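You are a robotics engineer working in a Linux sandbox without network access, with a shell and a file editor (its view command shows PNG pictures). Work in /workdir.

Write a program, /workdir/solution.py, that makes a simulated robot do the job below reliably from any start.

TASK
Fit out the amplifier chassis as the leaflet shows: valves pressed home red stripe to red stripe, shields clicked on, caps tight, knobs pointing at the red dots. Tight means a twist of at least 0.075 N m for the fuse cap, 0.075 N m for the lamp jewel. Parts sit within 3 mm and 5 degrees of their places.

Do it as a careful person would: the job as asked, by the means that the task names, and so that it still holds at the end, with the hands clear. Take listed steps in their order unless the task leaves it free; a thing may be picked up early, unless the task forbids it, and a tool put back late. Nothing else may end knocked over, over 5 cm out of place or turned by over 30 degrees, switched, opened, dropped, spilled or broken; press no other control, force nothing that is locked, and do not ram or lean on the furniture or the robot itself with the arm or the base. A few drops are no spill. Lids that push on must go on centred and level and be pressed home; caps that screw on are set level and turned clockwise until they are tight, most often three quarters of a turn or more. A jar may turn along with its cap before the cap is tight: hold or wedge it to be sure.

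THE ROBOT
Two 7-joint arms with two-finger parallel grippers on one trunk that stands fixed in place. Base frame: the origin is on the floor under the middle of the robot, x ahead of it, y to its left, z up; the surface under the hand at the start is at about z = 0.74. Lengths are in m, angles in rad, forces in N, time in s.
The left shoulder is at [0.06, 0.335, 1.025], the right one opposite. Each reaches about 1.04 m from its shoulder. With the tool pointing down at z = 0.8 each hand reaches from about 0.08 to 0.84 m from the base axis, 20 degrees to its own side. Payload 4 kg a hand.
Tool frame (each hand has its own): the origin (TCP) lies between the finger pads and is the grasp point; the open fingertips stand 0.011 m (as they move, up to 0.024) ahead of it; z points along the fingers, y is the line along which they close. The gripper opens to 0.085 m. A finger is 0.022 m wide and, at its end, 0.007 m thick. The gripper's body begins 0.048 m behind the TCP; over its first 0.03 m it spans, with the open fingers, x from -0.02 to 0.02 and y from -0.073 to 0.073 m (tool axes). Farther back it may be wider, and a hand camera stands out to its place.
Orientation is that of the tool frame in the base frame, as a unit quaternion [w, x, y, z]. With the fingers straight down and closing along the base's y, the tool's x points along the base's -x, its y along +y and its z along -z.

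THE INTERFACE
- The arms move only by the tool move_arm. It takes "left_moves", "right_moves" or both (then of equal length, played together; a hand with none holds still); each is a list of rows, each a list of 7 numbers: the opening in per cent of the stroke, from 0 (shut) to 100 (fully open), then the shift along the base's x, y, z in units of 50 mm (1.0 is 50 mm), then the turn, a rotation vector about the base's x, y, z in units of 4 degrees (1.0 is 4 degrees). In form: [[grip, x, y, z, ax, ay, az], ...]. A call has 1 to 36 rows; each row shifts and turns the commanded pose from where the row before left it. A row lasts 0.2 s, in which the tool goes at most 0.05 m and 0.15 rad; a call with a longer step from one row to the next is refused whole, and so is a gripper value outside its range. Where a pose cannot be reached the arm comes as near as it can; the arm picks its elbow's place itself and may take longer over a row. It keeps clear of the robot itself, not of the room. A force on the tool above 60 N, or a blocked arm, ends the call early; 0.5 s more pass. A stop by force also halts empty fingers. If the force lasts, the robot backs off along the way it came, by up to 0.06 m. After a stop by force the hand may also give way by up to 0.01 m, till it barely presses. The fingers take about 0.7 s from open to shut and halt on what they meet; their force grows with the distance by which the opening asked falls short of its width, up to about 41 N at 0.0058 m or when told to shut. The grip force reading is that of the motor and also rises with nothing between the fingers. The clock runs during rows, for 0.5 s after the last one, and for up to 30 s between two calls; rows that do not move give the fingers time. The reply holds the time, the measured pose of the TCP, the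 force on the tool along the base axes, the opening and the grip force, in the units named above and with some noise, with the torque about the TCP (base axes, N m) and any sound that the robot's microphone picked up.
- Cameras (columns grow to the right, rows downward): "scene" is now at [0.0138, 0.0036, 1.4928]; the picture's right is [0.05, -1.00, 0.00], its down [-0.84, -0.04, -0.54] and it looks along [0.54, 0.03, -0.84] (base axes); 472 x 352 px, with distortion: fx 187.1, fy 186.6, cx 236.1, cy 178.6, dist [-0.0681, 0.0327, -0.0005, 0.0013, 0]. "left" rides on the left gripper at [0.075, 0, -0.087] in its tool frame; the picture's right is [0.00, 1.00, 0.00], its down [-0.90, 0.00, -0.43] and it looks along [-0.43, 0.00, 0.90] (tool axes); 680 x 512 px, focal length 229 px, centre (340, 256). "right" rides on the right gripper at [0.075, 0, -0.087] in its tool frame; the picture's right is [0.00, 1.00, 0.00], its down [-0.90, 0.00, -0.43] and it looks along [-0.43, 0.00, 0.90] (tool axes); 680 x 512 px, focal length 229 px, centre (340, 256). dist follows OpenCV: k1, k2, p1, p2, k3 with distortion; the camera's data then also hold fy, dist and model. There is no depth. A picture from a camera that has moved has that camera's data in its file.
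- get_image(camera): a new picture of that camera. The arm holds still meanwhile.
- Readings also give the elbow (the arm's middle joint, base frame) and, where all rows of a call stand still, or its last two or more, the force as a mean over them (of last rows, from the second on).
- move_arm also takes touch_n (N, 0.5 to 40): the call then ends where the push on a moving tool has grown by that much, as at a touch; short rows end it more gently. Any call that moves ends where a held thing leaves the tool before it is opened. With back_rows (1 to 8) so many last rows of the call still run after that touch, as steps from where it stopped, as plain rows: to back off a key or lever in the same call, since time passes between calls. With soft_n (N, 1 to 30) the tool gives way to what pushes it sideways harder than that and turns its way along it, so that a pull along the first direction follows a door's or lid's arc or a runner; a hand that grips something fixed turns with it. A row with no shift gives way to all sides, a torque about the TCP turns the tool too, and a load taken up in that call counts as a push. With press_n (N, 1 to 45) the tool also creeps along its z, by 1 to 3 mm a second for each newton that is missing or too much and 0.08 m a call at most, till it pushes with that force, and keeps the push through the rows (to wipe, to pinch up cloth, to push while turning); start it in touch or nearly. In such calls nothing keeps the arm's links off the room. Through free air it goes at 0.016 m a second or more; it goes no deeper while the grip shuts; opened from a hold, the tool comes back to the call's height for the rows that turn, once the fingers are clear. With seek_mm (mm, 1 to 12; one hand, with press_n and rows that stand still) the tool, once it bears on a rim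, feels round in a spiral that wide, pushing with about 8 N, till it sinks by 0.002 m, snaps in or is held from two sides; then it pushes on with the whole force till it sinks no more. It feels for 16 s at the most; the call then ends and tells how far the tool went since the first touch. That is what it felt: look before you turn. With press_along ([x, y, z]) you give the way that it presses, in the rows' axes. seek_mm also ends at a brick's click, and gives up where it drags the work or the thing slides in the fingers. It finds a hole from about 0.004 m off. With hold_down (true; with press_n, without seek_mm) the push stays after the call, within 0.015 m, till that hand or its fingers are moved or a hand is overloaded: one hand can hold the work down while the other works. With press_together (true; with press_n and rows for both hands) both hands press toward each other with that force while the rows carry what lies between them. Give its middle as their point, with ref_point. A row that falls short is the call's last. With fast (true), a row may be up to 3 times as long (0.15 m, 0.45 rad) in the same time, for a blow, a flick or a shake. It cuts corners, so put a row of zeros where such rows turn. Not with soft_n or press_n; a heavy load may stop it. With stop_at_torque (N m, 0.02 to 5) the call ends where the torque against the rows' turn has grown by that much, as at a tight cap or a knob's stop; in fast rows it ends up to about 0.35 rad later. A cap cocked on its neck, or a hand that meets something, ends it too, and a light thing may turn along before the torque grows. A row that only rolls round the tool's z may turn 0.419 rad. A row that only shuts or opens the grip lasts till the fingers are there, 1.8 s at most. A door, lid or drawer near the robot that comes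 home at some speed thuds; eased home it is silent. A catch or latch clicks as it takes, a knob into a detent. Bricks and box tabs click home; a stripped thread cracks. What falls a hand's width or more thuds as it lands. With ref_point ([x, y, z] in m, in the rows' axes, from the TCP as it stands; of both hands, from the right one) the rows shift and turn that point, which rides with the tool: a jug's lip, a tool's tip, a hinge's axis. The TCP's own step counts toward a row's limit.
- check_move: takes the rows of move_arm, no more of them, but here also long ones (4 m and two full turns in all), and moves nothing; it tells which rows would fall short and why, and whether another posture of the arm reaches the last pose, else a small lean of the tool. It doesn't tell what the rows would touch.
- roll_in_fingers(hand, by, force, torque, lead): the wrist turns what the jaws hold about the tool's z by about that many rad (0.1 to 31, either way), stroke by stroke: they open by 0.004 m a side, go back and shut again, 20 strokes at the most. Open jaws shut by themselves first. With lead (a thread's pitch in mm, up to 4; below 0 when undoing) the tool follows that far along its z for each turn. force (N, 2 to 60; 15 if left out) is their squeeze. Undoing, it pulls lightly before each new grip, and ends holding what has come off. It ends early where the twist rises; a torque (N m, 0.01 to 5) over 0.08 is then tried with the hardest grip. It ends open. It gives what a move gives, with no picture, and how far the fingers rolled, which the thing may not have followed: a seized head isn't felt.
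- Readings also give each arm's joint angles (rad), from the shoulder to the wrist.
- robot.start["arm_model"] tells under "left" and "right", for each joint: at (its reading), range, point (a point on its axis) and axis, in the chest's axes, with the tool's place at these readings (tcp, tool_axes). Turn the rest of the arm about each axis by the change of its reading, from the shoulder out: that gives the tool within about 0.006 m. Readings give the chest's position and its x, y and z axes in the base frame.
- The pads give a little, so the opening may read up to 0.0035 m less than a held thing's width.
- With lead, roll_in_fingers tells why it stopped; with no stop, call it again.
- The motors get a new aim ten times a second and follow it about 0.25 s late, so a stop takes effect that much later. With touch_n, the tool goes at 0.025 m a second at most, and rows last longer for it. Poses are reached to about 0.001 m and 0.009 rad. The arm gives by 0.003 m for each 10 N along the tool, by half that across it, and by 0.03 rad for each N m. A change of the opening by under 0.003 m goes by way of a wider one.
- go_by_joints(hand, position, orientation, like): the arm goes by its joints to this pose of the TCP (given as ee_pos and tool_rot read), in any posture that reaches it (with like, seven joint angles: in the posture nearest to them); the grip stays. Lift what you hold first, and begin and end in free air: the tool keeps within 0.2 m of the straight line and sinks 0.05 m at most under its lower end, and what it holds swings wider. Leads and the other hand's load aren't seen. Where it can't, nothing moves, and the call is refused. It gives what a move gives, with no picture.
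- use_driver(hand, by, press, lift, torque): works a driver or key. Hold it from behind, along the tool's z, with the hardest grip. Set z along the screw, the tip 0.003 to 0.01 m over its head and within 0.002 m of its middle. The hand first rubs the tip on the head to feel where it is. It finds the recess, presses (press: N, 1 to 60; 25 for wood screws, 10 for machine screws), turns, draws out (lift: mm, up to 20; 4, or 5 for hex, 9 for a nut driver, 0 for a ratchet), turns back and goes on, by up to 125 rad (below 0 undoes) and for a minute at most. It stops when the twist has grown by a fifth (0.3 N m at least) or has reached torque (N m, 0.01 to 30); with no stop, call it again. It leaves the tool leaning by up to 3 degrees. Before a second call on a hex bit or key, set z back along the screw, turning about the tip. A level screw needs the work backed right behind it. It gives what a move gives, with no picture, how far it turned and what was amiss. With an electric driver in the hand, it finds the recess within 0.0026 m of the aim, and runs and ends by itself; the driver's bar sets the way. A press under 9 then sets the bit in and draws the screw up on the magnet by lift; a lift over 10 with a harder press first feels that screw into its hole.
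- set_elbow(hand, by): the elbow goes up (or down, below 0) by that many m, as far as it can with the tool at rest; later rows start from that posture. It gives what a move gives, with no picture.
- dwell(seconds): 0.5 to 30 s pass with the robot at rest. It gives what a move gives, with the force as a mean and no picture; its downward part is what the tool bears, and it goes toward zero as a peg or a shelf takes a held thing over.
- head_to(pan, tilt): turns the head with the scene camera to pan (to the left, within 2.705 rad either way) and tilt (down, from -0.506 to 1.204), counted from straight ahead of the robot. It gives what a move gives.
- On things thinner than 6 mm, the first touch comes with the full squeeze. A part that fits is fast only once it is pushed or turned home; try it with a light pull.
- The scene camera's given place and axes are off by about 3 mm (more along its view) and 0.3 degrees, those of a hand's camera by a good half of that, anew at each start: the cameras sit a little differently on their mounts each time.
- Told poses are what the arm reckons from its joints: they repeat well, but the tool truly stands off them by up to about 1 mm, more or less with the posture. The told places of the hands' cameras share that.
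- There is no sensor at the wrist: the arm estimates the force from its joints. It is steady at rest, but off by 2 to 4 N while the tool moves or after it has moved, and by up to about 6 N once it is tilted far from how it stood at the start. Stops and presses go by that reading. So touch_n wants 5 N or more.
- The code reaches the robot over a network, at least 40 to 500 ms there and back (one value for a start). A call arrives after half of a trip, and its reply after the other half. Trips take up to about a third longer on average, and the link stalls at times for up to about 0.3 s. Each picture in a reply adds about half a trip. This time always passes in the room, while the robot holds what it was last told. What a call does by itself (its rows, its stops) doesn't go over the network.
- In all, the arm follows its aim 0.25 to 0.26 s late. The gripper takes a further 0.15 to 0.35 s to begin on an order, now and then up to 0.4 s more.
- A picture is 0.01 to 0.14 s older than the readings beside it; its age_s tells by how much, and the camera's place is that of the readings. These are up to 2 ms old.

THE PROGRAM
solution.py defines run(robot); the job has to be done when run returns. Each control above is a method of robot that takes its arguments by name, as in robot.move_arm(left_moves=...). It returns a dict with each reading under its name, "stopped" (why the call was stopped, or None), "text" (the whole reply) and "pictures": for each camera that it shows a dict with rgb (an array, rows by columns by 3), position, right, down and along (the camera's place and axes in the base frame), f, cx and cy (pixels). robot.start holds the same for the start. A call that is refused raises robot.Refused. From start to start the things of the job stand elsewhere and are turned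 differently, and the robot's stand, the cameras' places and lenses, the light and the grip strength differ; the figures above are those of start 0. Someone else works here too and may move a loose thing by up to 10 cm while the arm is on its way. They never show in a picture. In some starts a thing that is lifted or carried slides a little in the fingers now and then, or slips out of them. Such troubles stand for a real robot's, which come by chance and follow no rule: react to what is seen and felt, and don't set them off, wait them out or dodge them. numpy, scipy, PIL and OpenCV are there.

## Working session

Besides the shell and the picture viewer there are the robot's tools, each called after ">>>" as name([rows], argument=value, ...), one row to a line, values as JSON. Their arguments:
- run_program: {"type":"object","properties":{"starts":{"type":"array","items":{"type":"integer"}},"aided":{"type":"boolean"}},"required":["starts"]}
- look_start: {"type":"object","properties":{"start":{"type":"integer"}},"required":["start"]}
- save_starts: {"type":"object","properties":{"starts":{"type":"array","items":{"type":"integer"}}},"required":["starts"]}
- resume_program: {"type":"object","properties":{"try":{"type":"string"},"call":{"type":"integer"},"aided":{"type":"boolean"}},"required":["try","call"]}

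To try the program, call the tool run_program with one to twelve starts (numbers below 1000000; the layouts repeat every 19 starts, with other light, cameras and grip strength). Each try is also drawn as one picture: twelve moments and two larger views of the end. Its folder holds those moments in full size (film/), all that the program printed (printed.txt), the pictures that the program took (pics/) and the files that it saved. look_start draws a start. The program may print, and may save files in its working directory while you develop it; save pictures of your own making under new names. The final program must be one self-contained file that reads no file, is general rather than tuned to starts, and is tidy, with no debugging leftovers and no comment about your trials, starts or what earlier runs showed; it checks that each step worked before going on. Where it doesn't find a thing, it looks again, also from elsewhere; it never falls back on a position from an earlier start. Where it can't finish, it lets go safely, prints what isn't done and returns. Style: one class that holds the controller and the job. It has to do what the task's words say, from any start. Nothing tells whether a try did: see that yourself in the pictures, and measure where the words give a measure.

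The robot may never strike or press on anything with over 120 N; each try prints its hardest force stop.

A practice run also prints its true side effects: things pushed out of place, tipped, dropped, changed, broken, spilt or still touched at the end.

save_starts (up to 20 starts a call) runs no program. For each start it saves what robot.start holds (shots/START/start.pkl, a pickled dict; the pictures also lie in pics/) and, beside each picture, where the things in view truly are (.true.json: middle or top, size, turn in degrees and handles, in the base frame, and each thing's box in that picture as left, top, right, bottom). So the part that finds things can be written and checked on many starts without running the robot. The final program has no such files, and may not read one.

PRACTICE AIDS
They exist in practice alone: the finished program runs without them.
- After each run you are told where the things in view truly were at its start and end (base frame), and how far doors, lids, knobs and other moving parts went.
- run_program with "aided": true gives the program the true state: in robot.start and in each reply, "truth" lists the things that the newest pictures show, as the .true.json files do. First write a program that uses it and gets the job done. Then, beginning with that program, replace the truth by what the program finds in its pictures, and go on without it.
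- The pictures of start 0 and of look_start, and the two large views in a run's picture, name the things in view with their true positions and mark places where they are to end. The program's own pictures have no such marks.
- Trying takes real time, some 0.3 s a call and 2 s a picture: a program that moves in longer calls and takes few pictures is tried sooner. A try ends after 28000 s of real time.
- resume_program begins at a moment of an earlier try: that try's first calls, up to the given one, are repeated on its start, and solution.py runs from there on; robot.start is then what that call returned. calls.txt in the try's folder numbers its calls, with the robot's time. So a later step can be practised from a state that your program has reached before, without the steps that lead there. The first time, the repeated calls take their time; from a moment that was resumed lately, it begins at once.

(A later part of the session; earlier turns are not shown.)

```bash
cd /workdir; sed -n 381,760p src/e_job.py; cat dev/tail.py
```

```text
    def plan_insertions(self, hand, grip, marks, things, bound):
        """For each open site and each direction that the mark may have in the hand: cost and pose of the tool there."""
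        for site in self.open_sites(grip.kind):
            if site.part and any(thing is site.part for thing in things):
                continue
            pos, axes = tool_poses(grip, site.top, EZ)
            cost = 0.4 - 2 * SIDE[hand] * self.on_chassis(site.top)[1]
            if site.mark is not None and site.kind != 'knob':
                cost = cost + 0.8 * ramp(angle(axes[:, :, 0], site.mark), 60, 150)
            cost = self.pose_costs(hand, grip.kind, pos, axes, things, cost, bound)
            k = [cost.argmin()] if marks is None else (marks @ (site.mark @ axes).T).argmax(1)
            yield Record(way='insert', site=site, cost=cost[k], pos=pos[k], axes=axes[k])

    def plan_sequels(self, hand, grip, marks, things, spots, bound=np.inf, tried=(), blind=False):
        """The ways to go on with a part in this grip. Marks lists the directions that its mark may have, if known."""
        kind, sequels = grip.kind, []
        for price, way in sorted((price + 2.5 * tried.count(way), way) for way, price in ways_on(grip).items()):
            plans = []
            if price >= bound:
                break
            if way == 'insert' and (marks is not None or kind not in MARK or blind):
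                plans = list(self.plan_insertions(hand, grip, marks, things, bound - price))
            elif way == 'pass':
                reach = [leeway(OTHER[hand], *tool_poses(grips(kind)[0], site.top + STANDOFF * EZ, EZ)).max()
                         for site in self.open_sites(kind)]
                plans = [Record(way=way, cost=np.array([0.6 + min(strain(max(reach)), 3)]))]
            elif way != 'insert':
                rests = [(s + EZ * length_of(kind), EZ) for s in spots] if way == 'stand' else [
                    (s + EZ * radius_of(kind) + axis * length_of(kind) / 2, axis) for s in spots for axis in (EX, -EX)]
                pos, axes = (np.concatenate(p) for p in zip(*(tool_poses(grip, *rest) for rest in rests)))
                cost = self.pose_costs(hand, kind, pos[::3], axes[::3], things, 0, bound - price, 16)
                k = [cost.argmin()]
                plans = [Record(way=way, cost=cost[k], pos=pos[::3][k], axes=axes[::3][k])]
            for plan in plans:
                plan.cost = plan.cost + price
                bound = min(bound, plan.cost.max())
            sequels += plans
        return sequels

    def plan_grip(self, hands, parts, in_the_way=(), bound=np.inf, blind=False):
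        """The cheapest way for one of the hands to take one of the parts, counting what has to follow; or None.

        A blind plan takes it that a mark not seen so far will turn out to lie well.
        """
        kind, best = parts[0].kind, None
        spots, scenery = self.free_spots(parts[0]), [self.scenery(part) for part in parts]
        for least, _, grip in sorted((g.cost + min(ways_on(g).values()), k, g) for k, g in enumerate(grips(kind))):
            if least >= bound:
                break
            for hand, (part, things) in product(hands, zip(parts, scenery)):
                pos, axes = tool_poses(grip, part.top, part.axis)
                tips = fingertips(pos, axes, open_width(kind))
                digging = (tips[..., 2].min(1) < lowest(kind, part.top, part.axis) + 0.0008) & (not in_the_way)
                cost = np.where(digging, np.inf, 3 * self.clutter_at(tips))
                cost = self.pose_costs(hand, kind, pos, axes, things + list(in_the_way), cost, bound - least)
                if not np.isfinite(cost).any():
                    continue
                cost += grip.cost + self.chance.uniform(0, 0.7 * self.doubts_about(part) + 1e-6, len(cost))
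                marks = None if part.mark is None else part.mark @ axes
                for sequel in self.plan_sequels(hand, grip, marks, things, spots, bound - cost.min(), blind=blind):
                    total = cost + sequel.cost
                    if total.min() < bound:
                        bound, k = total.min(), total.argmin()
                        best = Record(cost=bound, hand=hand, part=part, grip=grip, pos=pos[k], axes=axes[k], way=sequel.way)
        return best

    # ------------------------------------------------------------ handling

    def grasp(self, plan, views, solids):
        """Take a part as planned, after a last look from just in front of it."""
        #D log('grasp', plan.hand, 'slant', plan.grip.slant, plan.way, plan.cost, stance(plan.pos, plan.axes)[3:]); keep('grasp', plan=plan, **state())
        hand, part, kind = plan.hand, plan.part, plan.part.kind
        self.park(OTHER[hand])
        self.set_opening(hand, open_width(kind))
        self.travel(hand, drawn_back(stance(plan.pos, plan.axes)))
        view = self.snap(hand)
        glimpse = polish([view], kind, middle_of(part), part.axis, None, 'shift', (0.6,))
        if trust(glimpse) < 0.55 and solids and not self.doubts_about(part):
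            self.doubts.append(middle_of(part))
            raise Mishap(f'the {kind} seems to have been moved')
        views = views + [view, view]
        fresh = settle(views, part, solids) if solids else polish(views, kind, middle_of(part), part.axis, None, 'free', (1, 0.4))
        fresh.mark = find_mark(views, fresh)
        #D log('  glimpse', trust(glimpse), vs(fresh))
        tilt = swing(part.axis, fresh.axis)
        goal = stance(middle_of(fresh) + tilt @ (plan.pos - middle_of(part)), tilt @ plan.axes)
        self.arrive(hand, drawn_back(goal, STANDOFF - 0.01))
        self.slide(hand, goal, 0.005, touch_n=8)
        if self.is_at(hand, goal, 0.004, 3):
            if self.read['stopped']:
                self.slide(hand, drawn_back(self.aim[hand], 0.001))
            self.set_opening(hand, 0)
            #D log('  shut', self.width(hand) * 1000, self.read[hand + '_grasp_force'], 'off', (self.pose(hand)[0] - goal[:3]) * 1000, 'F', self.read[hand + '_ft_force'])
            if 1.3 * radius_of(kind) < self.width(hand) < 2 * radius_of(kind) + 0.003:
                return self.note_hold(hand, fresh, plan.grip)
        self.doubts.append(middle_of(part))
        self.let_go(hand, kind)
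        raise Mishap(f'the fingers missed the {kind}')

    def note_hold(self, hand, part, grip):
        """Note how the part lies in the hand; the fingers have brought it into the plane between them."""
        pos, axes = self.pose(hand)
        held = placed(part, -axes.T @ pos, axes.T)
        held.top, held.axis = held.top * [1, 0, 1], unit(held.axis * [1, 0, 1])
        if held.mark is not None:
            held.mark = unit(held.mark - held.axis * (held.mark @ held.axis))
        held.slant, held.free, held.width, held.failed = grip.slant, grip.free, self.width(hand), []
        self.held[hand] = held

    def let_go(self, hand, kind):
        self.held[hand] = None
        self.set_opening(hand, open_width(kind))
        self.slide(hand, drawn_back(self.aim[hand]), 0.012)

    def pick_up(self, kind):
        parts = [p for p in self.loose if p.kind == kind and self.doubts_about(p) < 3]
        parts = sorted(parts, key=lambda p: 0.1 * self.doubts_about(p) - trust(p))[:len(self.open_sites(kind))]
        if not parts:
            self.doubts = []
            for hand in SIDE:
                self.survey(hand)
            self.surveys += 1
            return
        sure = [p for p in parts if trust(p) > 0.8] or parts[:1]
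        astray = [p for p in sure if all(abs(self.on_chassis(middle_of(p))[:2]) < (0.095, 0.155))]
        plan = self.plan_grip(SIDE, astray or sure, blind=True)
        part, views = self.inspect(plan.hand, plan.part) if plan else self.inspect(nearer_hand(sure[0].top), sure[0])
        plan = self.plan_grip(SIDE, [part])
        if not plan:
            self.doubts.append(middle_of(part))
            #D keep('nogrip', part=part, **state())
            raise Mishap(f'no grip on the {kind}')
        self.grasp(plan, views, self.boxes)
        self.loose = [p for p in self.loose if p is not part]
        self.slide(plan.hand, self.aim[plan.hand] + 0.03 * UP, 0.005, touch_n=15)

    def bring_on(self, hand):
        """Take the held part one step nearer to its place."""
        held = self.held[hand]
        self.park(OTHER[hand])
        marks = None if held.mark is None else held.mark[None]
        plans = self.plan_sequels(hand, held, marks, self.scenery(), self.free_spots(None), tried=held.failed)
        plan = min(plans, key=lambda p: p.cost[0])
        if not np.isfinite(plan.cost[0]):
            raise Mishap(f'no way on with the {held.kind}')
        held.failed.append(plan.way)
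        #D log('on', hand, plan.way, plan.cost[0], stance(plan.pos[0], plan.axes[0])[3:] if plan.way != 'pass' else ''); keep('on', plan=plan, **state())
        if plan.way == 'insert':
            self.insert(hand, plan.site, plan.axes[0])
        elif plan.way == 'pass':
            self.pass_on(hand)
        else:
            self.set_down(hand, stance(plan.pos[0], plan.axes[0]))

    def set_down(self, hand, goal):
        held = self.held[hand]
        self.travel(hand, goal + 0.018 * UP)
        self.slide(hand, goal - 0.004 * UP, 0.003, touch_n=5)
        part = placed(held, *self.pose(hand))
        part.top[2] += BENCH_Z - lowest(part.kind, part.top, part.axis)
        self.loose.append(Record(kind=part.kind, top=part.top, axis=part.axis, mark=part.mark, score=CLEAR[part.kind]))
        #D log('  down', vs(self.loose[-1]), 'above', (self.pose(hand)[0][2] - goal[2]) * 1000)
        self.let_go(hand, held.kind)

    def plan_meeting(self, giver):
        """Where the giver should hold its part for the other hand to take it, and how that hand will."""
        held, meetings, best = self.held[giver], [], None
        for z, tilt in product((0.11, 0.16), (-45, -20, 0, 20, 45, 70, 90)):
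            axis = turn(EX, SIDE[giver] * tilt) @ EZ
            middle = np.array([min(self.origin[0] - 0.13, 0.46), 0, BENCH_Z + z])
            pos, axes = tool_poses(held, middle + axis * length_of(held.kind) / 2, axis)
            cost = self.pose_costs(giver, held.kind, pos, axes, self.scenery(), 3 * z + ramp(SIDE[giver] * axes[:, 1, 2], -0.3, 0.3))
            meetings.append((cost.min(), stance(pos[cost.argmin()], axes[cost.argmin()])))
        for cost, goal in sorted(meetings, key=lambda m: m[0]):
            hand = [placed(b, *pose_of(goal)) for b in hand_boxes(open_width(held.kind))]
            plan = self.plan_grip([OTHER[giver]], [placed(held, *pose_of(goal))], hand, (best[0] if best else 14) - cost, blind=True)
            if plan:
                best = cost + plan.cost, goal, plan
        if not best:
            raise Mishap(f'the {held.kind} cannot be passed on')
        return best[1:]

    def pass_on(self, giver):
        taker, held = OTHER[giver], self.held[giver]
        goal, plan = self.plan_meeting(giver)
        self.travel(giver, goal)
        part = placed(held, *self.pose(giver))
        lean = stance(plan.pos, plan.axes)[3:5]
        views = self.look_at(taker, part, 3, [lean, lean / 2, (0, 0), lean / 2 + (0, 25), lean / 2 - (0, 25)])
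        part = max((polish(views, held.kind, middle_of(part) - d * part.axis, part.axis, None, 'free') for d in (0, 0.006)), key=trust)
        part.mark = find_mark(views, part)
        #D log('  in air', goal[3:], vs(part), 'moved', (part.top - placed(held, *self.pose(giver)).top) * 1000)
        plan = self.plan_grip([taker], [part], self.other_hand(taker)) if trust(part) > 0.55 else None
        if not plan:
            raise Mishap(f'the {held.kind} cannot be taken over')
        self.grasp(plan, views, None)
        self.let_go(giver, held.kind)

    def study_load(self, hand, view):
        """Note how the held part has slid and turned in the fingers."""
        held, (pos, axes) = self.held[hand], self.pose(hand)
        part = placed(held, pos, axes)
        seen = max((polish([view], held.kind, middle_of(part) - d * part.axis, part.axis, None, 'creep', (1.5, 0.5))
                    for d in (0, 0.005)), key=trust)
        #D log('  load', vs(part), '| slid', (part.top - seen.top) @ part.axis * 1000, 'tr', trust(seen))
        if trust(seen) > 0.5:
            held.top = axes.T @ (seen.top - pos)
            mark = find_mark([view], polish([view], held.kind, middle_of(seen), seen.axis, None, 'shift', (0.4, 0.15)))
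            if mark is not None and angle(mark, part.mark) < 25:
                held.mark = axes.T @ mark

    def seat_stance(self, hand, site, axes):
        """The tool's stance, turned about as these axes are, at which the held part sits in its place."""
        held = self.held[hand]
        axes = swing(axes @ held.axis, EZ) @ axes
        if site.mark is not None and held.mark is not None:
            axes = turn(EZ, bearing(site.mark) - bearing(axes @ held.mark)) @ axes
        return stance(site.top - axes @ held.top, axes)

    def insert(self, hand, site, axes):
        self.travel(hand, self.seat_stance(hand, site, axes) + (site.way + 0.012) * UP)
        view = self.snap(hand)
        self.study_load(hand, view)
        seat = self.seat_stance(hand, site, axes)
        misses = [seen - self.origin - self.axes @ place for place, seen in sight_landmarks(view, self.origin, self.axes, 0.004)]
        #D log('  hover', vs(placed(self.held[hand], *self.pose(hand))), 'marks', len(misses), np.median(misses, 0) * 1000 if misses else '')
        if len(misses) > 1:
            seat[:2] += np.median(misses, 0)[:2]
        for twist in (0, 7, -7) if site.mark is not None and site.kind != 'knob' else (0, 0):
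            goal = seat + [0, 0, 0, 0, 0, twist]
            self.arrive(hand, goal + (site.way + 0.005) * UP)
            if self.drive_home(hand, site, goal):
                return self.finish(hand, site)
        self.slide(hand, seat + (site.way + 0.012) * UP, 0.005)
        raise Mishap(f'the {site.kind} did not go in')

    def drive_home(self, hand, site, seat):
        """Lower the held part into its place and press it; returns whether it snapped in or went all the way."""
        def within(height):
            return self.snapped or self.pose(hand)[0][2] - seat[2] < height

        self.snapped = False
        self.slide(hand, seat - 0.004 * UP, 0.004, touch_n=6)
        #D log('  touch', (self.pose(hand)[0] - seat[:3]) * 1000, self.snapped, self.read[hand + '_ft_force'])
        if within(0.009) and not self.snapped:
            self.press(hand, site.force)
            #D log('  press', (self.pose(hand)[0] - seat[:3]) * 1000, self.snapped, self.read[hand + '_ft_force'])
        depth = 0.006 if site.kind in SCREWED else 0.0025
        if not within(depth):
            self.press(hand, site.force, seek_mm=3)
            #D log('  seek', (self.pose(hand)[0] - seat[:3]) * 1000, self.snapped, self.read[hand + '_ft_force'])
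        return within(depth)

    def screw_down(self, hand):
        """Turn the cap between the fingers till the twist shows it tight."""
        self.held[hand] = None
        for _ in range(4):
            self.take_in(hand, self.robot.roll_in_fingers(hand=hand, by=12, force=15, torque=TIGHT, lead=1.0), False)
            self.opening[hand] = self.width(hand)
            if 'rose to the torque' in self.read['text']:
                return True
        return False

    def finish(self, hand, site):
        """Tighten the part if it screws on, let go of it and see how it sits."""
        site.part = Record(kind=site.kind, top=site.top, axis=EZ, mark=site.mark)
        site.tries += 1
        if site.kind in SCREWED:
            site.tight = self.screw_down(hand)
        self.let_go(hand, site.kind)
        self.check(site, [self.snap(hand)] + self.look_at(hand, site.part, 2))

    def check(self, site, views):
        """Measure the part at a site, and note whether it sits as it should."""
        fits = [polish(views, site.kind, middle_of(site) + dz * EZ, EZ, None, 'shift') for dz in (0, 0.006, 0.012)]
        upright = max(fits, key=trust)
        leaning = polish(views, site.kind, middle_of(upright), EZ, None, 'free')
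        part = leaning if leaning.score > upright.score + (0.02 if length_of(site.kind) > 0.05 else 0.1) else upright
        part.mark = find_mark(views, part)
        site.part, site.done = part, False
        #D log('check', vs(part), 'off', (part.top - site.top) * 1000, 'lean gain', leaning.score - upright.score); keep('check', site=site, **state())
        if trust(part) < 0.5:
            site.part = None
            self.missing.append(site.top)
        else:
            off, slack = part.top - site.top, min(site.tries - 1, 2)
            turned = 0 if site.mark is None else 180 if part.mark is None else abs(wrap(bearing(part.mark) - bearing(site.mark)))
            site.done = (np.linalg.norm(off[:2]) < 0.002 + 0.0004 * slack and abs(off[2]) < 0.0016 + 0.0004 * slack
                         and turned < 2.5 + 0.7 * slack and (site.tight or site.kind not in SCREWED))

    def correct(self, site):
        """Take hold of a part that sits badly, and set it right in its place or lift it out for a new try."""
        plan = self.plan_grip(SIDE, [site.part])
        views = self.look_at(plan.hand if plan else nearer_hand(site.top), site.part, 3)
        self.check(site, views)
        if site.done or not site.part:
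            return
        plan = self.plan_grip(SIDE, [site.part])
        if not plan:
            raise Mishap(f'no grip on the {site.kind}')
        self.grasp(plan, views, None)
        hand, off = plan.hand, site.part.top - site.top
        if plan.way == 'insert' and site.tries % 3 and np.linalg.norm(off) < 0.006:
            seat = self.seat_stance(hand, site, plan.axes)
            self.slide(hand, np.concatenate([seat[:2], self.aim[hand][2:3], seat[3:]]))
            if off[2] > 0.001:
                self.press(hand, site.force + 4 * (site.kind not in SCREWED))
            self.finish(hand, site)
        else:
            site.part = None
            self.slide(hand, self.aim[hand] + (site.way + 0.012) * UP, 0.004, touch_n=35)

    # ------------------------------------------------------------ the steps

    def holder(self):
        return next((hand for hand in SIDE if self.held[hand]), None)

    def fit_all(self, kind):
        """Fill every site of this kind; returns whether that was achieved."""
        self.shunned = []
        for _ in range(24 + 6 * len(self.open_sites(kind))):
            misfits = [site for site in self.open_sites(kind) if site.part]
            try:
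                if self.holder():
                    self.bring_on(self.holder())
                elif self.missing:
                    self.search(self.missing.pop())
                elif misfits:
                    self.correct(misfits[0])
                elif self.open_sites(kind) and self.surveys < 5:
                    self.pick_up(kind)
                else:
                    break
            except (Mishap, self.robot.Refused) as trouble:
                print(f'{kind}: {trouble}')
        return not self.open_sites(kind)

    def do_job(self):
        self.find_chassis()
        for hand in SIDE:
            self.calibrate_hand(hand)
            self.survey(hand)
        self.surveys = 1
        for kind, *_ in STEPS:
            if not self.fit_all(kind):
                return

    def stand_clear(self):
        """Put down whatever is still held and take both hands away from the work."""
        for hand in sorted(SIDE, key=lambda h: bool(self.held[h])):
            try:
                if self.held[hand]:
                    plans = self.plan_sequels(hand, self.held[hand], None, self.scenery(), self.free_spots(None),
                                              tried=['insert', 'pass'] * 9)
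                    plan = min((p for p in plans if p.way in ('stand', 'lay')), key=lambda p: p.cost[0])
                    self.set_down(hand, stance(plan.pos[0], plan.axes[0]))
                self.park(hand)
            except (Mishap, self.robot.Refused) as trouble:
                print(f'{hand} hand: {trouble}')

    def run(self):
        try:
            self.do_job()
        except (Mishap, self.robot.Refused) as trouble:
            print(f'stopped: {trouble}')
        if self.boxes:
            self.stand_clear()
        left = [kind for kind, *_ in STEPS if self.open_sites(kind) or not self.sites]
        print('not done: ' + ', '.join(left) if left else 'all parts are fitted')


def run(robot):
    ChassisFitter(robot).run()


# ---------------------------------------------------------------- dev only
import pickle, time, traceback, resource, builtins
np.set_printoptions(precision=1, suppress=True, linewidth=250)
TN = {'fuse': 'fuse', 'pilot bulb': 'bulb', 'fuse cap': 'fuse cap', 'lamp jewel': 'jewel', 'small valve': 'small valve', 'valve shield': 'shield',
      'power valve': 'power valve', 'rectifier valve': 'rectifier', 'amplifier knob': 'knob'}
DEV = Record(f=None, job=None, truth=[], n=0, t0=time.time(), call=0)


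def log(*a):
    print0(f"{DEV.job.read['clock'] if DEV.job else 0:.0f}#{DEV.call}", *[f'{x:.2f}' if isinstance(x, (float, np.floating)) else x for x in a], file=DEV.f)


print0 = builtins.print


def print(*a):
    log('!!', *a)
    if 'fitted' in a[0] or 'not done' in a[0]:
        print0(*a)


def rel(p):
    return np.round((p - DEV.job.origin) * 1000).astype(int)


def vs(part):
    """part against the latest truth"""
    m = middle_of(part)
    s = f'{part.kind}@{rel(m)} tilt {angle(part.axis, EZ):.0f}' + (f' tr {trust(part):.2f}' if hasattr(part, 'score') else '')
    if part.kind in MARK:
        s += ' mark ' + ('None' if part.mark is None else f'{bearing(part.mark):.1f}')
    for truth in DEV.truth[::-1]:
        T = [t for t in truth if TN.get(t['name']) == part.kind and np.linalg.norm(t['centre'] - m) < 0.02]
        if T:
            t = min(T, key=lambda t: np.linalg.norm(t['centre'] - m))
            s += f" |err {(m - t['centre']) * 1000} ttilt {t['tilt']}"
            if part.kind in MARK and part.mark is not None and t['tilt'] < 8:
                s += f" merr {wrap(bearing(part.mark) - t['yaw'] - (90 if part.kind == 'knob' else -90)):.1f}"
            break
    return s


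def keep(name, **data):
    pickle.dump(data, open(f'{name}_{DEV.call}.pk', 'wb'))


def state():
    j = DEV.job
    return {k: v for k, v in vars(j).items() if k not in ('robot', 'read', 'floor')} | {'read': {k: v for k, v in j.read.items() if k not in ('pictures', 'arm_model')}}


class Proxy:
    def __init__(s, r):
        s.r, s.start, s.Refused = r, r.start, r.Refused

    def __getattr__(s, name):
        def call(**k):
            try:
                reply = getattr(s.r, name)(**k)
            except s.Refused as e:
                log('REFUSED', name, e)
                raise
            DEV.call += 1
            if name == 'get_image':
                DEV.truth = (DEV.truth + [reply.get('truth') or []])[-3:]
                h = k['camera']
                if h in SIDE:
                    j = DEV.job
                    pickle.dump(dict(reply['pictures'][h], hand=h, pose=j.pose(h), width=j.width(h), mount=j.mount[h], offset=j.offset[h], truth=reply.get('truth'),
                                     other=j.other_hand(h), bench=j.bench_colour[h], held=j.held[h]), open(f'p{DEV.call}.pkl', 'wb'))
            elif name == 'check_move':
                if 'every row' not in reply['text']:
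                    log('  check', reply['text'][:330])
            else:
                extra = [l for l in reply['text'].split('\n') if not l.startswith(('left_', 'right_', 'chest', 'head', 'clock', 'stopped')) and 'allow a turn' not in l and l]
                stop = reply['stopped'] or ''
                if extra or stop and 'as much as was asked' not in stop:
                    log('  >', name, {a: b for a, b in k.items() if 'moves' not in a and a not in ('press_along', 'hand')}, stop[:200], extra)
            return reply
        return call


def run(robot):
    DEV.f = open('log.txt', 'w', buffering=1)
    DEV.job = ChassisFitter(Proxy(robot))
    try:
        DEV.job.run()
    except Exception:
        log(traceback.format_exc())
        print0('CRASH')
    log('END cpu', time.process_time(), 'real', time.time() - DEV.t0, 'MB', resource.getrusage(0).ru_maxrss // 1024)
```

```bash
cd /workdir; sed -n 150,420p runs/015_start5/log.txt | cut -c1-230
```

```text
1308#841   > move_arm {'press_n': 16}  ['heard: snap']
1310#841   press [ -0.1   0.3 -11.1] True [-3.3, 4.3, 14.8]
1323#851 check small valve@[ 0 35 33] tilt 0 tr 0.94 mark 179.2 |err [ 0.3 -0.1 -0.5] ttilt 1 merr 1.2 off [-0.4 -0.2 -0.5] lean gain 0.00
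1339#862 seen right shield@[  59 -207  -23] tilt 0 tr 0.87 |err [0.3 0.6 0.5] ttilt 0
1339#862 grasp right slant 0 insert 0.82 [  0.   0. 110.]
1347#866   glimpse 0.73 shield@[  59 -206  -23] tilt 0 tr 0.90 |err [0.3 0.8 0.5] ttilt 0
1354#870   shut 28.10 42.80 off [-0.3 -0.6  0.6] F [0.0, 0.0, -0.8]
1356#871 on right insert 0.83 [   0.1   -0.1 -150. ]
1362#874   load shield@[  0  35 108] tilt 0 tr 0.90 |err [ 0.3  0.  -0.3] ttilt 0 | slid -0.50 tr 0.80
1362#874   hover shield@[  0  35 109] tilt 0 tr 0.90 |err [0.3 0.  0.2] ttilt 0 marks 6 [0.3 0.4 0. ]
1364#877   > move_arm {'touch_n': 6} stopped in row 19 (right hand): the force on the tool changed by as much as was asked; the commanded pose now lies on the row's line, as far along as the tool got ['heard: snap']
1369#877   touch [-0.7 -0.3 -0.2] True [-0.6, -0.1, 0.7]
1379#887 check shield@[ 0 35 34] tilt 0 tr 0.92 |err [1.1 0.3 0.4] ttilt 0 off [0.4 0.2 0.4] lean gain 0.01
1392#896 seen right shield@[ 179 -253  -23] tilt 0 tr 0.83 |err [0.5 0.4 0.5] ttilt 0
1392#896 grasp right slant 0 insert 1.01 [  0.   0. -80.]
1398#900   glimpse 0.73 shield@[ 179 -253  -23] tilt 0 tr 0.88 |err [0.5 0.4 0.5] ttilt 0
1403#903   shut 28.10 42.50 off [-0.1 -0.   0.5] F [-0.4, -0.3, 0.2]
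1405#904 on right insert 0.90 [ 0.2 -0.  90. ]
1416#908   load shield@[  0  80 107] tilt 0 tr 0.88 |err [ 0.3  1.1 -0.2] ttilt 0 | slid -0.50 tr 0.66
1416#908   hover shield@[  0  80 108] tilt 0 tr 0.88 |err [0.3 1.1 0.3] ttilt 0 marks 6 [0.2 0.4 0. ]
1417#910   > move_arm {'touch_n': 6} stopped in row 19 (right hand): the force on the tool changed by as much as was asked; the commanded pose now lies on the row's line, as far along as the tool got ['heard: snap']
1422#910   touch [-0.4  0.3 -0.1] True [0.6, -0.5, 0.4]
1433#920 check shield@[ 0 80 33] tilt 1 tr 0.89 |err [ 1.  -0.2 -0. ] ttilt 0 off [ 0.6 -0.  -0. ] lean gain 0.02
1453#930 seen right shield@[ 112 -256  -22] tilt 0 tr 0.86 |err [0.9 0.2 1.3] ttilt 0
1453#930 grasp right slant 0 insert 1.18 [-0. -0. 90.]
1460#934   glimpse 0.73 shield@[ 112 -256  -23] tilt 0 tr 0.90 |err [0.7 0.4 0.5] ttilt 0
1467#938   shut 28.40 43.10 off [ 0.5 -0.1 -0. ] F [-0.3, -0.5, -0.7]
1469#939 on right insert 1.18 [   0.    0. -140.]
1477#942   load shield@[  1 125 108] tilt 0 tr 0.90 |err [-0.7  0.  -0.7] ttilt 0 | slid 0.00 tr 0.73
1477#942   hover shield@[  1 125 108] tilt 0 tr 0.90 |err [-0.7  0.  -0.7] ttilt 0 marks 3 [0.3 0.3 0. ]
1484#945   touch [ 0.4  0.7 11.2] False [-0.3, 0.5, -0.1]
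1484#946   > move_arm {'press_n': 12, 'seek_mm': 3} stopped in row 6 (right hand): it sank and bears again, or is held from two sides; the commanded pose is now the measured one ['the right tool went since the first touch: [-0.001
1488#946   seek [-1.  -0.8 -0.7] True [0.4, 0.7, 0.9]
1499#956 check shield@[  0 125  34] tilt 0 tr 0.94 |err [0.7 0.3 0.6] ttilt 0 off [0.2 0.2 0.6] lean gain 0.00
1516#967 seen left power valve@[ 50 208  -9] tilt 0 tr 0.96 mark 128.2 |err [1.1 0.3 0.7] ttilt 0 merr 0.2
1516#967 grasp left slant 0 insert 0.58 [   0.    -0.5 -120. ]
1524#971   glimpse 0.73 power valve@[ 50 208  -9] tilt 0 tr 0.92 mark 127.7 |err [1.1 0.3 0.7] ttilt 0 merr -0.3
1531#975   shut 27.70 42.40 off [ 0.2  0.3 -0.1] F [0.3, 1.7, 0.5]
1533#976 on left insert 0.58 [ -0.1  -0.1 -70. ]
1538#979   load power valve@[  0 -18  68] tilt 0 tr 0.92 mark -179.8 |err [-0.6  1.1  0.7] ttilt 1 merr 0.2 | slid -4.00 tr 0.63
1538#979   hover power valve@[  0 -18  72] tilt 0 tr 0.92 mark 157.2 |err [-0.6  1.1  4.7] ttilt 1 merr -22.8 marks 4 [0.2 0.1 0. ]
1542#981   touch [-0.3  0.2 15.3] False [-0.1, 0.7, -2.0]
1542#982   > move_arm {'press_n': 25, 'seek_mm': 3}  ['the left tool went since the first touch: [0.0008, -0.0003, -0.0053]']
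1559#982   seek [ 0.9 -0.1  9.8] False [-5.8, 0.7, 7.5]
1562#984   short left [  0 -18  93] [ -0.1  -0.1 -37.7] [6.  0.9]
1562#984 !! power valve: the arm fell short
1562#984 on left pass 6.60 
1562#985   check left hand would fall short: row 15, 16, 17, 18, 19, 20, 21, 22, 23, 24, 25, 26, 27 (row 15: joint 7 at its end (1 is at the shoulder); short by 0.005 m and 0.087 rad; another posture of the arm reaches the last po
1606#997   in air [-44.9  -0.   90. ] power valve@[-129   -1   51] tilt 46 tr 0.96 mark -17.6 |err [0.8 1.1 1.6] ttilt 46 moved [ 0.9 -2.1 -2.4]
1606#997 grasp right slant 65 pass 4.14 [19.2 -0.2 89.3]
1617#1001   glimpse 0.80 power valve@[-129   -1   51] tilt 46 tr 0.91 mark -16.5 |err [0.8 0.7 1.1] ttilt 46
1624#1005   shut 31.00 42.80 off [-0.4 -0.4  0.3] F [0.6, 0.2, 0.5]
1630#1009 on right pass 3.60 
1647#1021   in air [45.  0. 90.] power valve@[-129    1   52] tilt 19 tr 0.86 mark -21.3 |err [ 1.7  0.9 -0.2] ttilt 20 moved [ 0.2 -0.2 -0.9]
1647#1021 grasp left slant 0 insert 0.98 [-19.   -0.8  82.5]
1651#1025   glimpse 0.87 power valve@[-129    1   52] tilt 19 tr 0.95 mark -21.0 |err [ 1.7  0.9 -0.2] ttilt 20
1657#1029   shut 28.10 42.80 off [-0.   0.5 -0. ] F [-1.8, -0.1, 0.4]
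1668#1033 on left insert 0.58 [ -0.  -0. -70.]
1678#1037   load power valve@[ -1 -18  68] tilt 0 tr 0.95 mark 180.0 |err [ 0.  -1.   0.7] ttilt 2 merr -0.0 | slid 1.50 tr 0.67
1678#1037   hover power valve@[ -1 -18  67] tilt 0 tr 0.95 mark 179.8 |err [ 0.1 -1.  -0.8] ttilt 2 merr -0.2 marks 4 [0.1 0.2 0. ]
1682#1040   touch [ 0.5  0.3 13.1] False [-1.4, 1.1, 0.3]
1682#1041   > move_arm {'press_n': 25, 'seek_mm': 3} stopped in row 6 (left hand): it sank and bears again, or is held from two sides; the commanded pose is now the measured one ['the left tool went since the first touch: [0.0002,
1687#1041   seek [ 1.  -1.8 -0.5] True [-0.6, 1.4, 0.3]
1698#1051 check power valve@[  0 -20  40] tilt 0 tr 0.78 mark 176.5 |err [-0.2 -0.4 -1.4] ttilt 1 merr -2.5 off [ 0.2 -1.8 -1.4] lean gain 0.04
1719#1064 check power valve@[  1 -19  43] tilt 2 tr 0.91 mark -179.3 |err [0.6 0.3 1.1] ttilt 1 merr 1.7 off [ 2.1 -0.9  1.1] lean gain 0.05
1719#1064 grasp right slant 0 insert 0.38 [  0.1   1.7 -60. ]
1725#1068   glimpse 0.79 power valve@[  1 -19  43] tilt 2 tr 0.94 mark -180.0 |err [0.7 0.1 1.5] ttilt 1 merr 1.0
1732#1072   shut 27.70 42.50 off [ 0.3  0.4 -0. ] F [-1.0, -1.4, 0.8]
1746#1084 check power valve@[  2 -18  43] tilt 1 tr 0.72 mark 176.9 |err [1.4 0.4 1.1] ttilt 1 merr -3.1 off [0.9 0.2 1.1] lean gain 0.03
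1763#1095 seen left power valve@[134 253 -42] tilt 91 tr 0.85 mark None |err [ 0.7 -0.1 -0.9] ttilt 93
1763#1095 grasp left slant 90 pass 4.22 [ -9.    4.5 158.9]
1770#1099   glimpse 0.69 power valve@[135 253 -41] tilt 90 tr 0.85 mark None |err [ 1.5 -0.4  0.6] ttilt 93
1775#1102   shut 31.00 42.80 off [-0.1  0.4 -0.3] F [-0.1, 1.1, 0.4]
1778#1103 on left pass 3.60 
1795#1114   in air [-45.   0.  90.] power valve@[-132    5   51] tilt 47 tr 0.71 mark -150.5 |err [-0.8  5.1 -1.9] ttilt 48 moved [-0.1  3.8 -4. ]
1795#1114 grasp right slant 0 insert 1.23 [47.3  1.3  1.6]
1804#1118   glimpse 0.50 power valve@[-132    5   51] tilt 47 tr 0.63 mark -151.5 |err [-1.   5.  -1.9] ttilt 48
1811#1122   shut 28.40 43.10 off [-0.  -0.7 -0.5] F [0.9, -3.2, -0.1]
1818#1126 on right insert 0.43 [ -0.1  -0.1 -40. ]
1832#1130   load power valve@[  0 -67  68] tilt 0 tr 0.63 mark -179.7 |err [-1.2  1.5 -4.8] ttilt 2 merr 15.3 | slid 5.50 tr 0.43
1832#1130   hover power valve@[  0 -67  68] tilt 0 tr 0.63 mark -179.7 |err [-1.2  1.5 -4.8] ttilt 2 merr 15.3 marks 3 [0.2 0.  0. ]
1836#1133   touch [0.1 0.1 9.2] False [-0.7, -1.2, 1.5]
1836#1134   > move_arm {'press_n': 25, 'seek_mm': 3} stopped in row 6 (right hand): it sank and bears again, or is held from two sides; the commanded pose is now the measured one ['the right tool went since the first touch: [-0.00
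1843#1134   seek [-0.9  1.4 -4.6] True [0.2, 0.4, 0.4]
1852#1144 check power valve@[  1 -68  42] tilt 0 tr 0.98 mark 164.2 |err [ 0.8 -0.1  0.8] ttilt 0 merr -0.8 off [ 1.1 -0.   0.8] lean gain 0.03
1859#1153 check power valve@[  1 -67  41] tilt 0 tr 0.70 mark 169.6 |err [ 0.8  0.9 -0.8] ttilt 0 merr 4.6 off [ 1.   0.8 -0.8] lean gain 0.01
1859#1153 grasp right slant 0 insert 0.47 [  0.   0. -70.]
1864#1157   glimpse 0.63 power valve@[  1 -67  41] tilt 1 tr 0.72 mark 171.4 |err [ 0.8  0.9 -0.8] ttilt 0 merr 6.4
1870#1160   shut 27.70 43.00 off [-1.1 -0.1  0.2] F [-2.4, -2.0, 1.0]
1880#1171 check power valve@[  1 -69  41] tilt 1 tr 0.72 mark 164.4 |err [ 0.9 -1.4 -0.9] ttilt 1 merr -9.6 off [ 1.5 -1.7 -0.9] lean gain 0.03
1890#1180 check power valve@[  1 -67  41] tilt 1 tr 0.90 mark 175.7 |err [ 0.3  0.9 -0.6] ttilt 1 merr 1.7 off [ 1.5  0.6 -0.6] lean gain 0.09
1890#1180 grasp right slant 0 insert 0.49 [ 0.3  1.3 60. ]
1900#1184   glimpse 0.77 power valve@[  1 -67  41] tilt 1 tr 0.90 mark 175.4 |err [ 0.3  0.9 -0.6] ttilt 1 merr 1.4
1907#1188   shut 27.70 42.60 off [-0.  -0.1 -0.2] F [-1.1, -0.4, -0.3]
1919#1199 check power valve@[  1 -68  41] tilt 1 tr 0.88 mark 179.0 |err [ 2.2  0.2 -0.2] ttilt 1 merr 1.0 off [ 0.4  0.4 -0.2] lean gain 0.09
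1942#1211 seen left rectifier@[212 342 -38] tilt 90 tr 1.05 mark 52.2 |err [0.8 0.4 1. ] ttilt 91
1942#1211 grasp left slant 90 pass 6.07 [ 15.8 -12.3 142.2]
1950#1215   glimpse 0.94 rectifier@[213 342 -38] tilt 90 tr 1.12 mark 51.7 |err [ 1.4 -0.1  1. ] ttilt 91
1957#1219   shut 30.20 42.60 off [-0.  -0.1  0.9] F [-0.5, 0.1, 0.6]
1960#1220 on left pass 3.60 
1979#1231   in air [-44.5  11.1  85.9] rectifier@[-130    0   52] tilt 45 tr 0.95 mark 18.4 |err [ 0.5  0.9 -0.6] ttilt 46 moved [-0.4  0.7 -1.7]
1979#1231 grasp right slant 0 insert 0.79 [ 45.   -0.3 -90.4]
1984#1235   glimpse 0.93 rectifier@[-130    0   52] tilt 45 tr 1.03 mark 17.9 |err [ 0.5  0.9 -0.6] ttilt 46
1991#1239   shut 34.90 42.90 off [-0.  -0.4  0.3] F [0.9, -2.1, 0.8]
1997#1243 on right insert 0.28 [-0.  0. 70.]
2008#1247   load rectifier@[   0 -122   75] tilt 0 tr 1.03 mark -179.6 |err [ 1.3  0.7 -0.5] ttilt 1 merr -0.6 | slid -1.00 tr 0.78
2008#1247   hover rectifier@[   0 -122   76] tilt 0 tr 1.03 mark 175.2 |err [1.3 0.7 0.5] ttilt 1 merr -5.8 marks 2 [0.8 0.1 0. ]
2013#1250   touch [0.4 0.  5.8] False [0.0, -0.3, -1.5]
2013#1251   > move_arm {'press_n': 25}  ['heard: snap']
2015#1251   press [ 0.5 -0.1  0.4] True [-5.4, -0.3, 23.8]
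2027#1261 check rectifier@[   2 -122   48] tilt 0 tr 0.95 mark -177.8 |err [ 1.6  0.  -0.9] ttilt 1 merr -2.8 off [ 1.5  0.2 -0.9] lean gain 0.03
2063#1275 seen left knob@[ -56 -200  -48] tilt 0 tr 0.88 mark 119.9 |err [0.5 0.  0.5] ttilt 0 merr -3.1
2063#1275 grasp left slant 0 insert 0.65 [   0.    0. -100.]
2070#1279 !! knob: the knob seems to have been moved
2082#1289 seen left knob@[ -57 -200  -48] tilt 0 tr 0.93 mark 117.7 |err [0.2 0.  0.5] ttilt 0 merr -5.3
2082#1289 grasp left slant 0 insert 0.68 [  0.   0. -90.]
2087#1293   glimpse 0.58 knob@[ -57 -200  -48] tilt 0 tr 0.87 mark 118.2 |err [0.2 0.  0.5] ttilt 0 merr -4.8
2093#1296   shut 20.50 43.10 off [-0.3  0.4 -0.3] F [-0.7, 0.6, 0.5]
2095#1297 on left insert 0.33 [  0.1   0.2 150. ]
2101#1300   load knob@[-59 118  36] tilt 0 tr 0.87 mark 0.3 |err [-0.   0.1  0.4] ttilt 0 merr -5.7 | slid 0.00 tr 0.53
2101#1300   hover knob@[-59 118  36] tilt 0 tr 0.87 mark 6.9 |err [-0.   0.1  0.4] ttilt 0 merr 0.9 marks 4 [ 0.2 -0.2  0. ]
2104#1303   > move_arm {'touch_n': 6} stopped in row 7 (left hand): the force on the tool changed by as much as was asked; the commanded pose now lies on the row's line, as far along as the tool got ['heard: snap']
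2106#1303   touch [-0.6  0.3 -0.3] True [-0.5, -0.1, -2.7]
2115#1313 check knob@[-58 118  11] tilt 0 tr 0.78 mark -2.6 |err [0.6 0.  0.6] ttilt 0 merr -1.6 off [0.  0.  0.6] lean gain 0.04
2125#1322 check knob@[-58 118  11] tilt 0 tr 0.72 mark -2.7 |err [0.8 0.4 0.4] ttilt 0 merr -1.7 off [0.2 0.4 0.4] lean gain 0.01
2125#1322 grasp left slant 0 insert 0.49 [   0.    0. -180.]
2131#1326   glimpse 0.76 knob@[-58 118  11] tilt 1 tr 0.81 mark -2.8 |err [0.8 0.3 0.4] ttilt 0 merr -1.8
2136#1329   shut 20.90 42.90 off [-0.4 -0.3  0.4] F [0.3, 1.5, -0.1]
2148#1340 check knob@[-58 118  10] tilt 0 tr 0.72 mark 4.7 |err [ 0.6  0.  -0.2] ttilt 0 merr 2.7 off [ 0.   0.  -0.2] lean gain 0.01
2157#1349 check knob@[-58 118  11] tilt 0 tr 0.74 mark 1.1 |err [0.8 0.4 0.6] ttilt 0 merr -0.9 off [0.2 0.4 0.6] lean gain 0.01
2175#1360 seen right knob@[  -8 -224  -48] tilt 0 tr 0.75 mark 17.0 |err [ 1.  -0.5  0.5] ttilt 0 merr 2.0
2175#1360 grasp right slant 0 insert 0.84 [   0.    0. -170.]
2181#1364   glimpse 0.80 knob@[  -8 -224  -48] tilt 0 tr 0.87 mark 17.1 |err [ 1.1 -0.5  0.5] ttilt 0 merr 2.1
2187#1368   shut 20.90 42.50 off [0.4 0.7 0.1] F [-1.6, -0.1, 0.8]
2190#1369 on right insert 0.52 [ -0.   -0.2 170. ]
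2195#1372   load knob@[-58 -20  36] tilt 0 tr 0.87 mark 0.1 |err [ 0.6 -0.3  0.3] ttilt 1 merr 2.1 | slid -1.00 tr 0.30
2195#1372   hover knob@[-58 -20  36] tilt 0 tr 0.87 mark 0.1 |err [ 0.6 -0.3  0.3] ttilt 1 merr 2.1 marks 4 [0.4 0.2 0. ]
2196#1374   > move_arm {'touch_n': 6} stopped in row 7 (right hand): the force on the tool changed by as much as was asked; the commanded pose now lies on the row's line, as far along as the tool got ['heard: snap']
2199#1374   touch [-0.3  0.  -0.4] True [-1.0, 0.9, -0.1]
2209#1384 check knob@[-58 -20  11] tilt 0 tr 0.71 mark 0.1 |err [0.9 0.  0.6] ttilt 0 merr 2.1 off [0.2 0.  0.6] lean gain 0.04
2221#1393 seen right knob@[  61 -306  -48] tilt 0 tr 0.74 mark 43.9 |err [0.2 0.9 0.5] ttilt 0 merr -8.1
2221#1393 grasp right slant 0 insert 0.93 [   0.    0. -150.]
2228#1397   glimpse 0.69 knob@[  60 -307  -48] tilt 0 tr 0.84 mark 47.4 |err [-0.2 -0.1  0.5] ttilt 0 merr -4.6
2234#1400   shut 20.50 42.40 off [0.2 0.4 0.2] F [0.0, -0.4, 1.2]
2236#1401 on right insert 0.61 [  0.    0.1 160. ]
2243#1404   load knob@[-58  26  36] tilt 0 tr 0.84 mark 0.1 |err [0.8 0.  0.3] ttilt 0 merr -4.9 | slid -0.50 tr 0.40
2243#1404   hover knob@[-58  26  36] tilt 0 tr 0.84 mark 0.1 |err [0.8 0.  0.3] ttilt 0 merr -4.9 marks 4 [0.2 0.3 0. ]
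2245#1406   > move_arm {'touch_n': 6} stopped in row 7 (right hand): the force on the tool changed by as much as was asked; the commanded pose now lies on the row's line, as far along as the tool got ['heard: snap']
2247#1406   touch [-0.4 -0.3 -0.3] True [0.2, 1.1, 0.3]
2256#1416 check knob@[-58  26  11] tilt 0 tr 0.72 mark 6.8 |err [0.7 0.  0. ] ttilt 0 merr 1.8 off [0. 0. 0.] lean gain 0.05
2274#1427 check knob@[-58  26  10] tilt 0 tr 0.77 mark 8.7 |err [ 0.5 -0.4 -0.4] ttilt 0 merr 3.7 off [-0.2 -0.4 -0.4] lean gain 0.01
2274#1427 grasp left slant 0 insert 0.59 [ 0.  0. 10.]
2284#1431   glimpse 0.80 knob@[-58  26  10] tilt 3 tr 0.82 mark 9.1 |err [ 0.8 -0.  -0.4] ttilt 0 merr 4.1
2291#1435   shut 20.90 43.30 off [-0.2  0.1 -0.4] F [0.2, 0.8, -0.5]
2308#1446 check knob@[-58  26  11] tilt 0 tr 0.87 mark -1.5 |err [0.9 0.  0. ] ttilt 0 merr 3.5 off [0.2 0.  0. ] lean gain 0.03
2322#1457 seen right knob@[-112 -294  -48] tilt 0 tr 0.76 mark -164.6 |err [0.7 0.5 0.5] ttilt 0 merr 0.4
2322#1457 grasp right slant 0 insert 1.12 [ 0.  0. 40.]
2333#1462   glimpse 0.74 knob@[-112 -294  -48] tilt 0 tr 0.83 mark -166.9 |err [0.9 0.3 0.5] ttilt 0 merr -1.9
2340#1466   shut 20.50 42.10 off [-0.   0.1  0. ] F [-0.9, -0.2, 0.6]
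2342#1467 on right insert 0.71 [   0.   -0. -150.]
2350#1470   load knob@[-59  71  36] tilt 0 tr 0.83 mark 0.1 |err [ 0.6 -0.5 -0.4] ttilt 0 merr -1.9 | slid 0.00 tr 0.34
2350#1470   hover knob@[-59  71  36] tilt 0 tr 0.83 mark 0.1 |err [ 0.6 -0.5 -0.4] ttilt 0 merr -1.9 marks 4 [0.3 0.1 0. ]
2354#1473   touch [-0.   0.7  9.1] False [-1.4, -0.6, 1.4]
2354#1474   > move_arm {'press_n': 10, 'seek_mm': 3} stopped in row 6 (right hand): it sank and bears again, or is held from two sides; the commanded pose is now the measured one ['the right tool went since the first touch: [-0.00
2356#1474   seek [-0.4 -0.1 -0.5] True [0.1, 0.1, -1.1]
2366#1484 check knob@[-58  72  11] tilt 0 tr 0.77 mark 2.1 |err [1.  0.  0.4] ttilt 0 merr 0.1 off [0.4 0.  0.4] lean gain 0.05
2370#1486 !! all parts are fitted
2370#1486 END cpu 129.61 real 1793.83 MB 249
```

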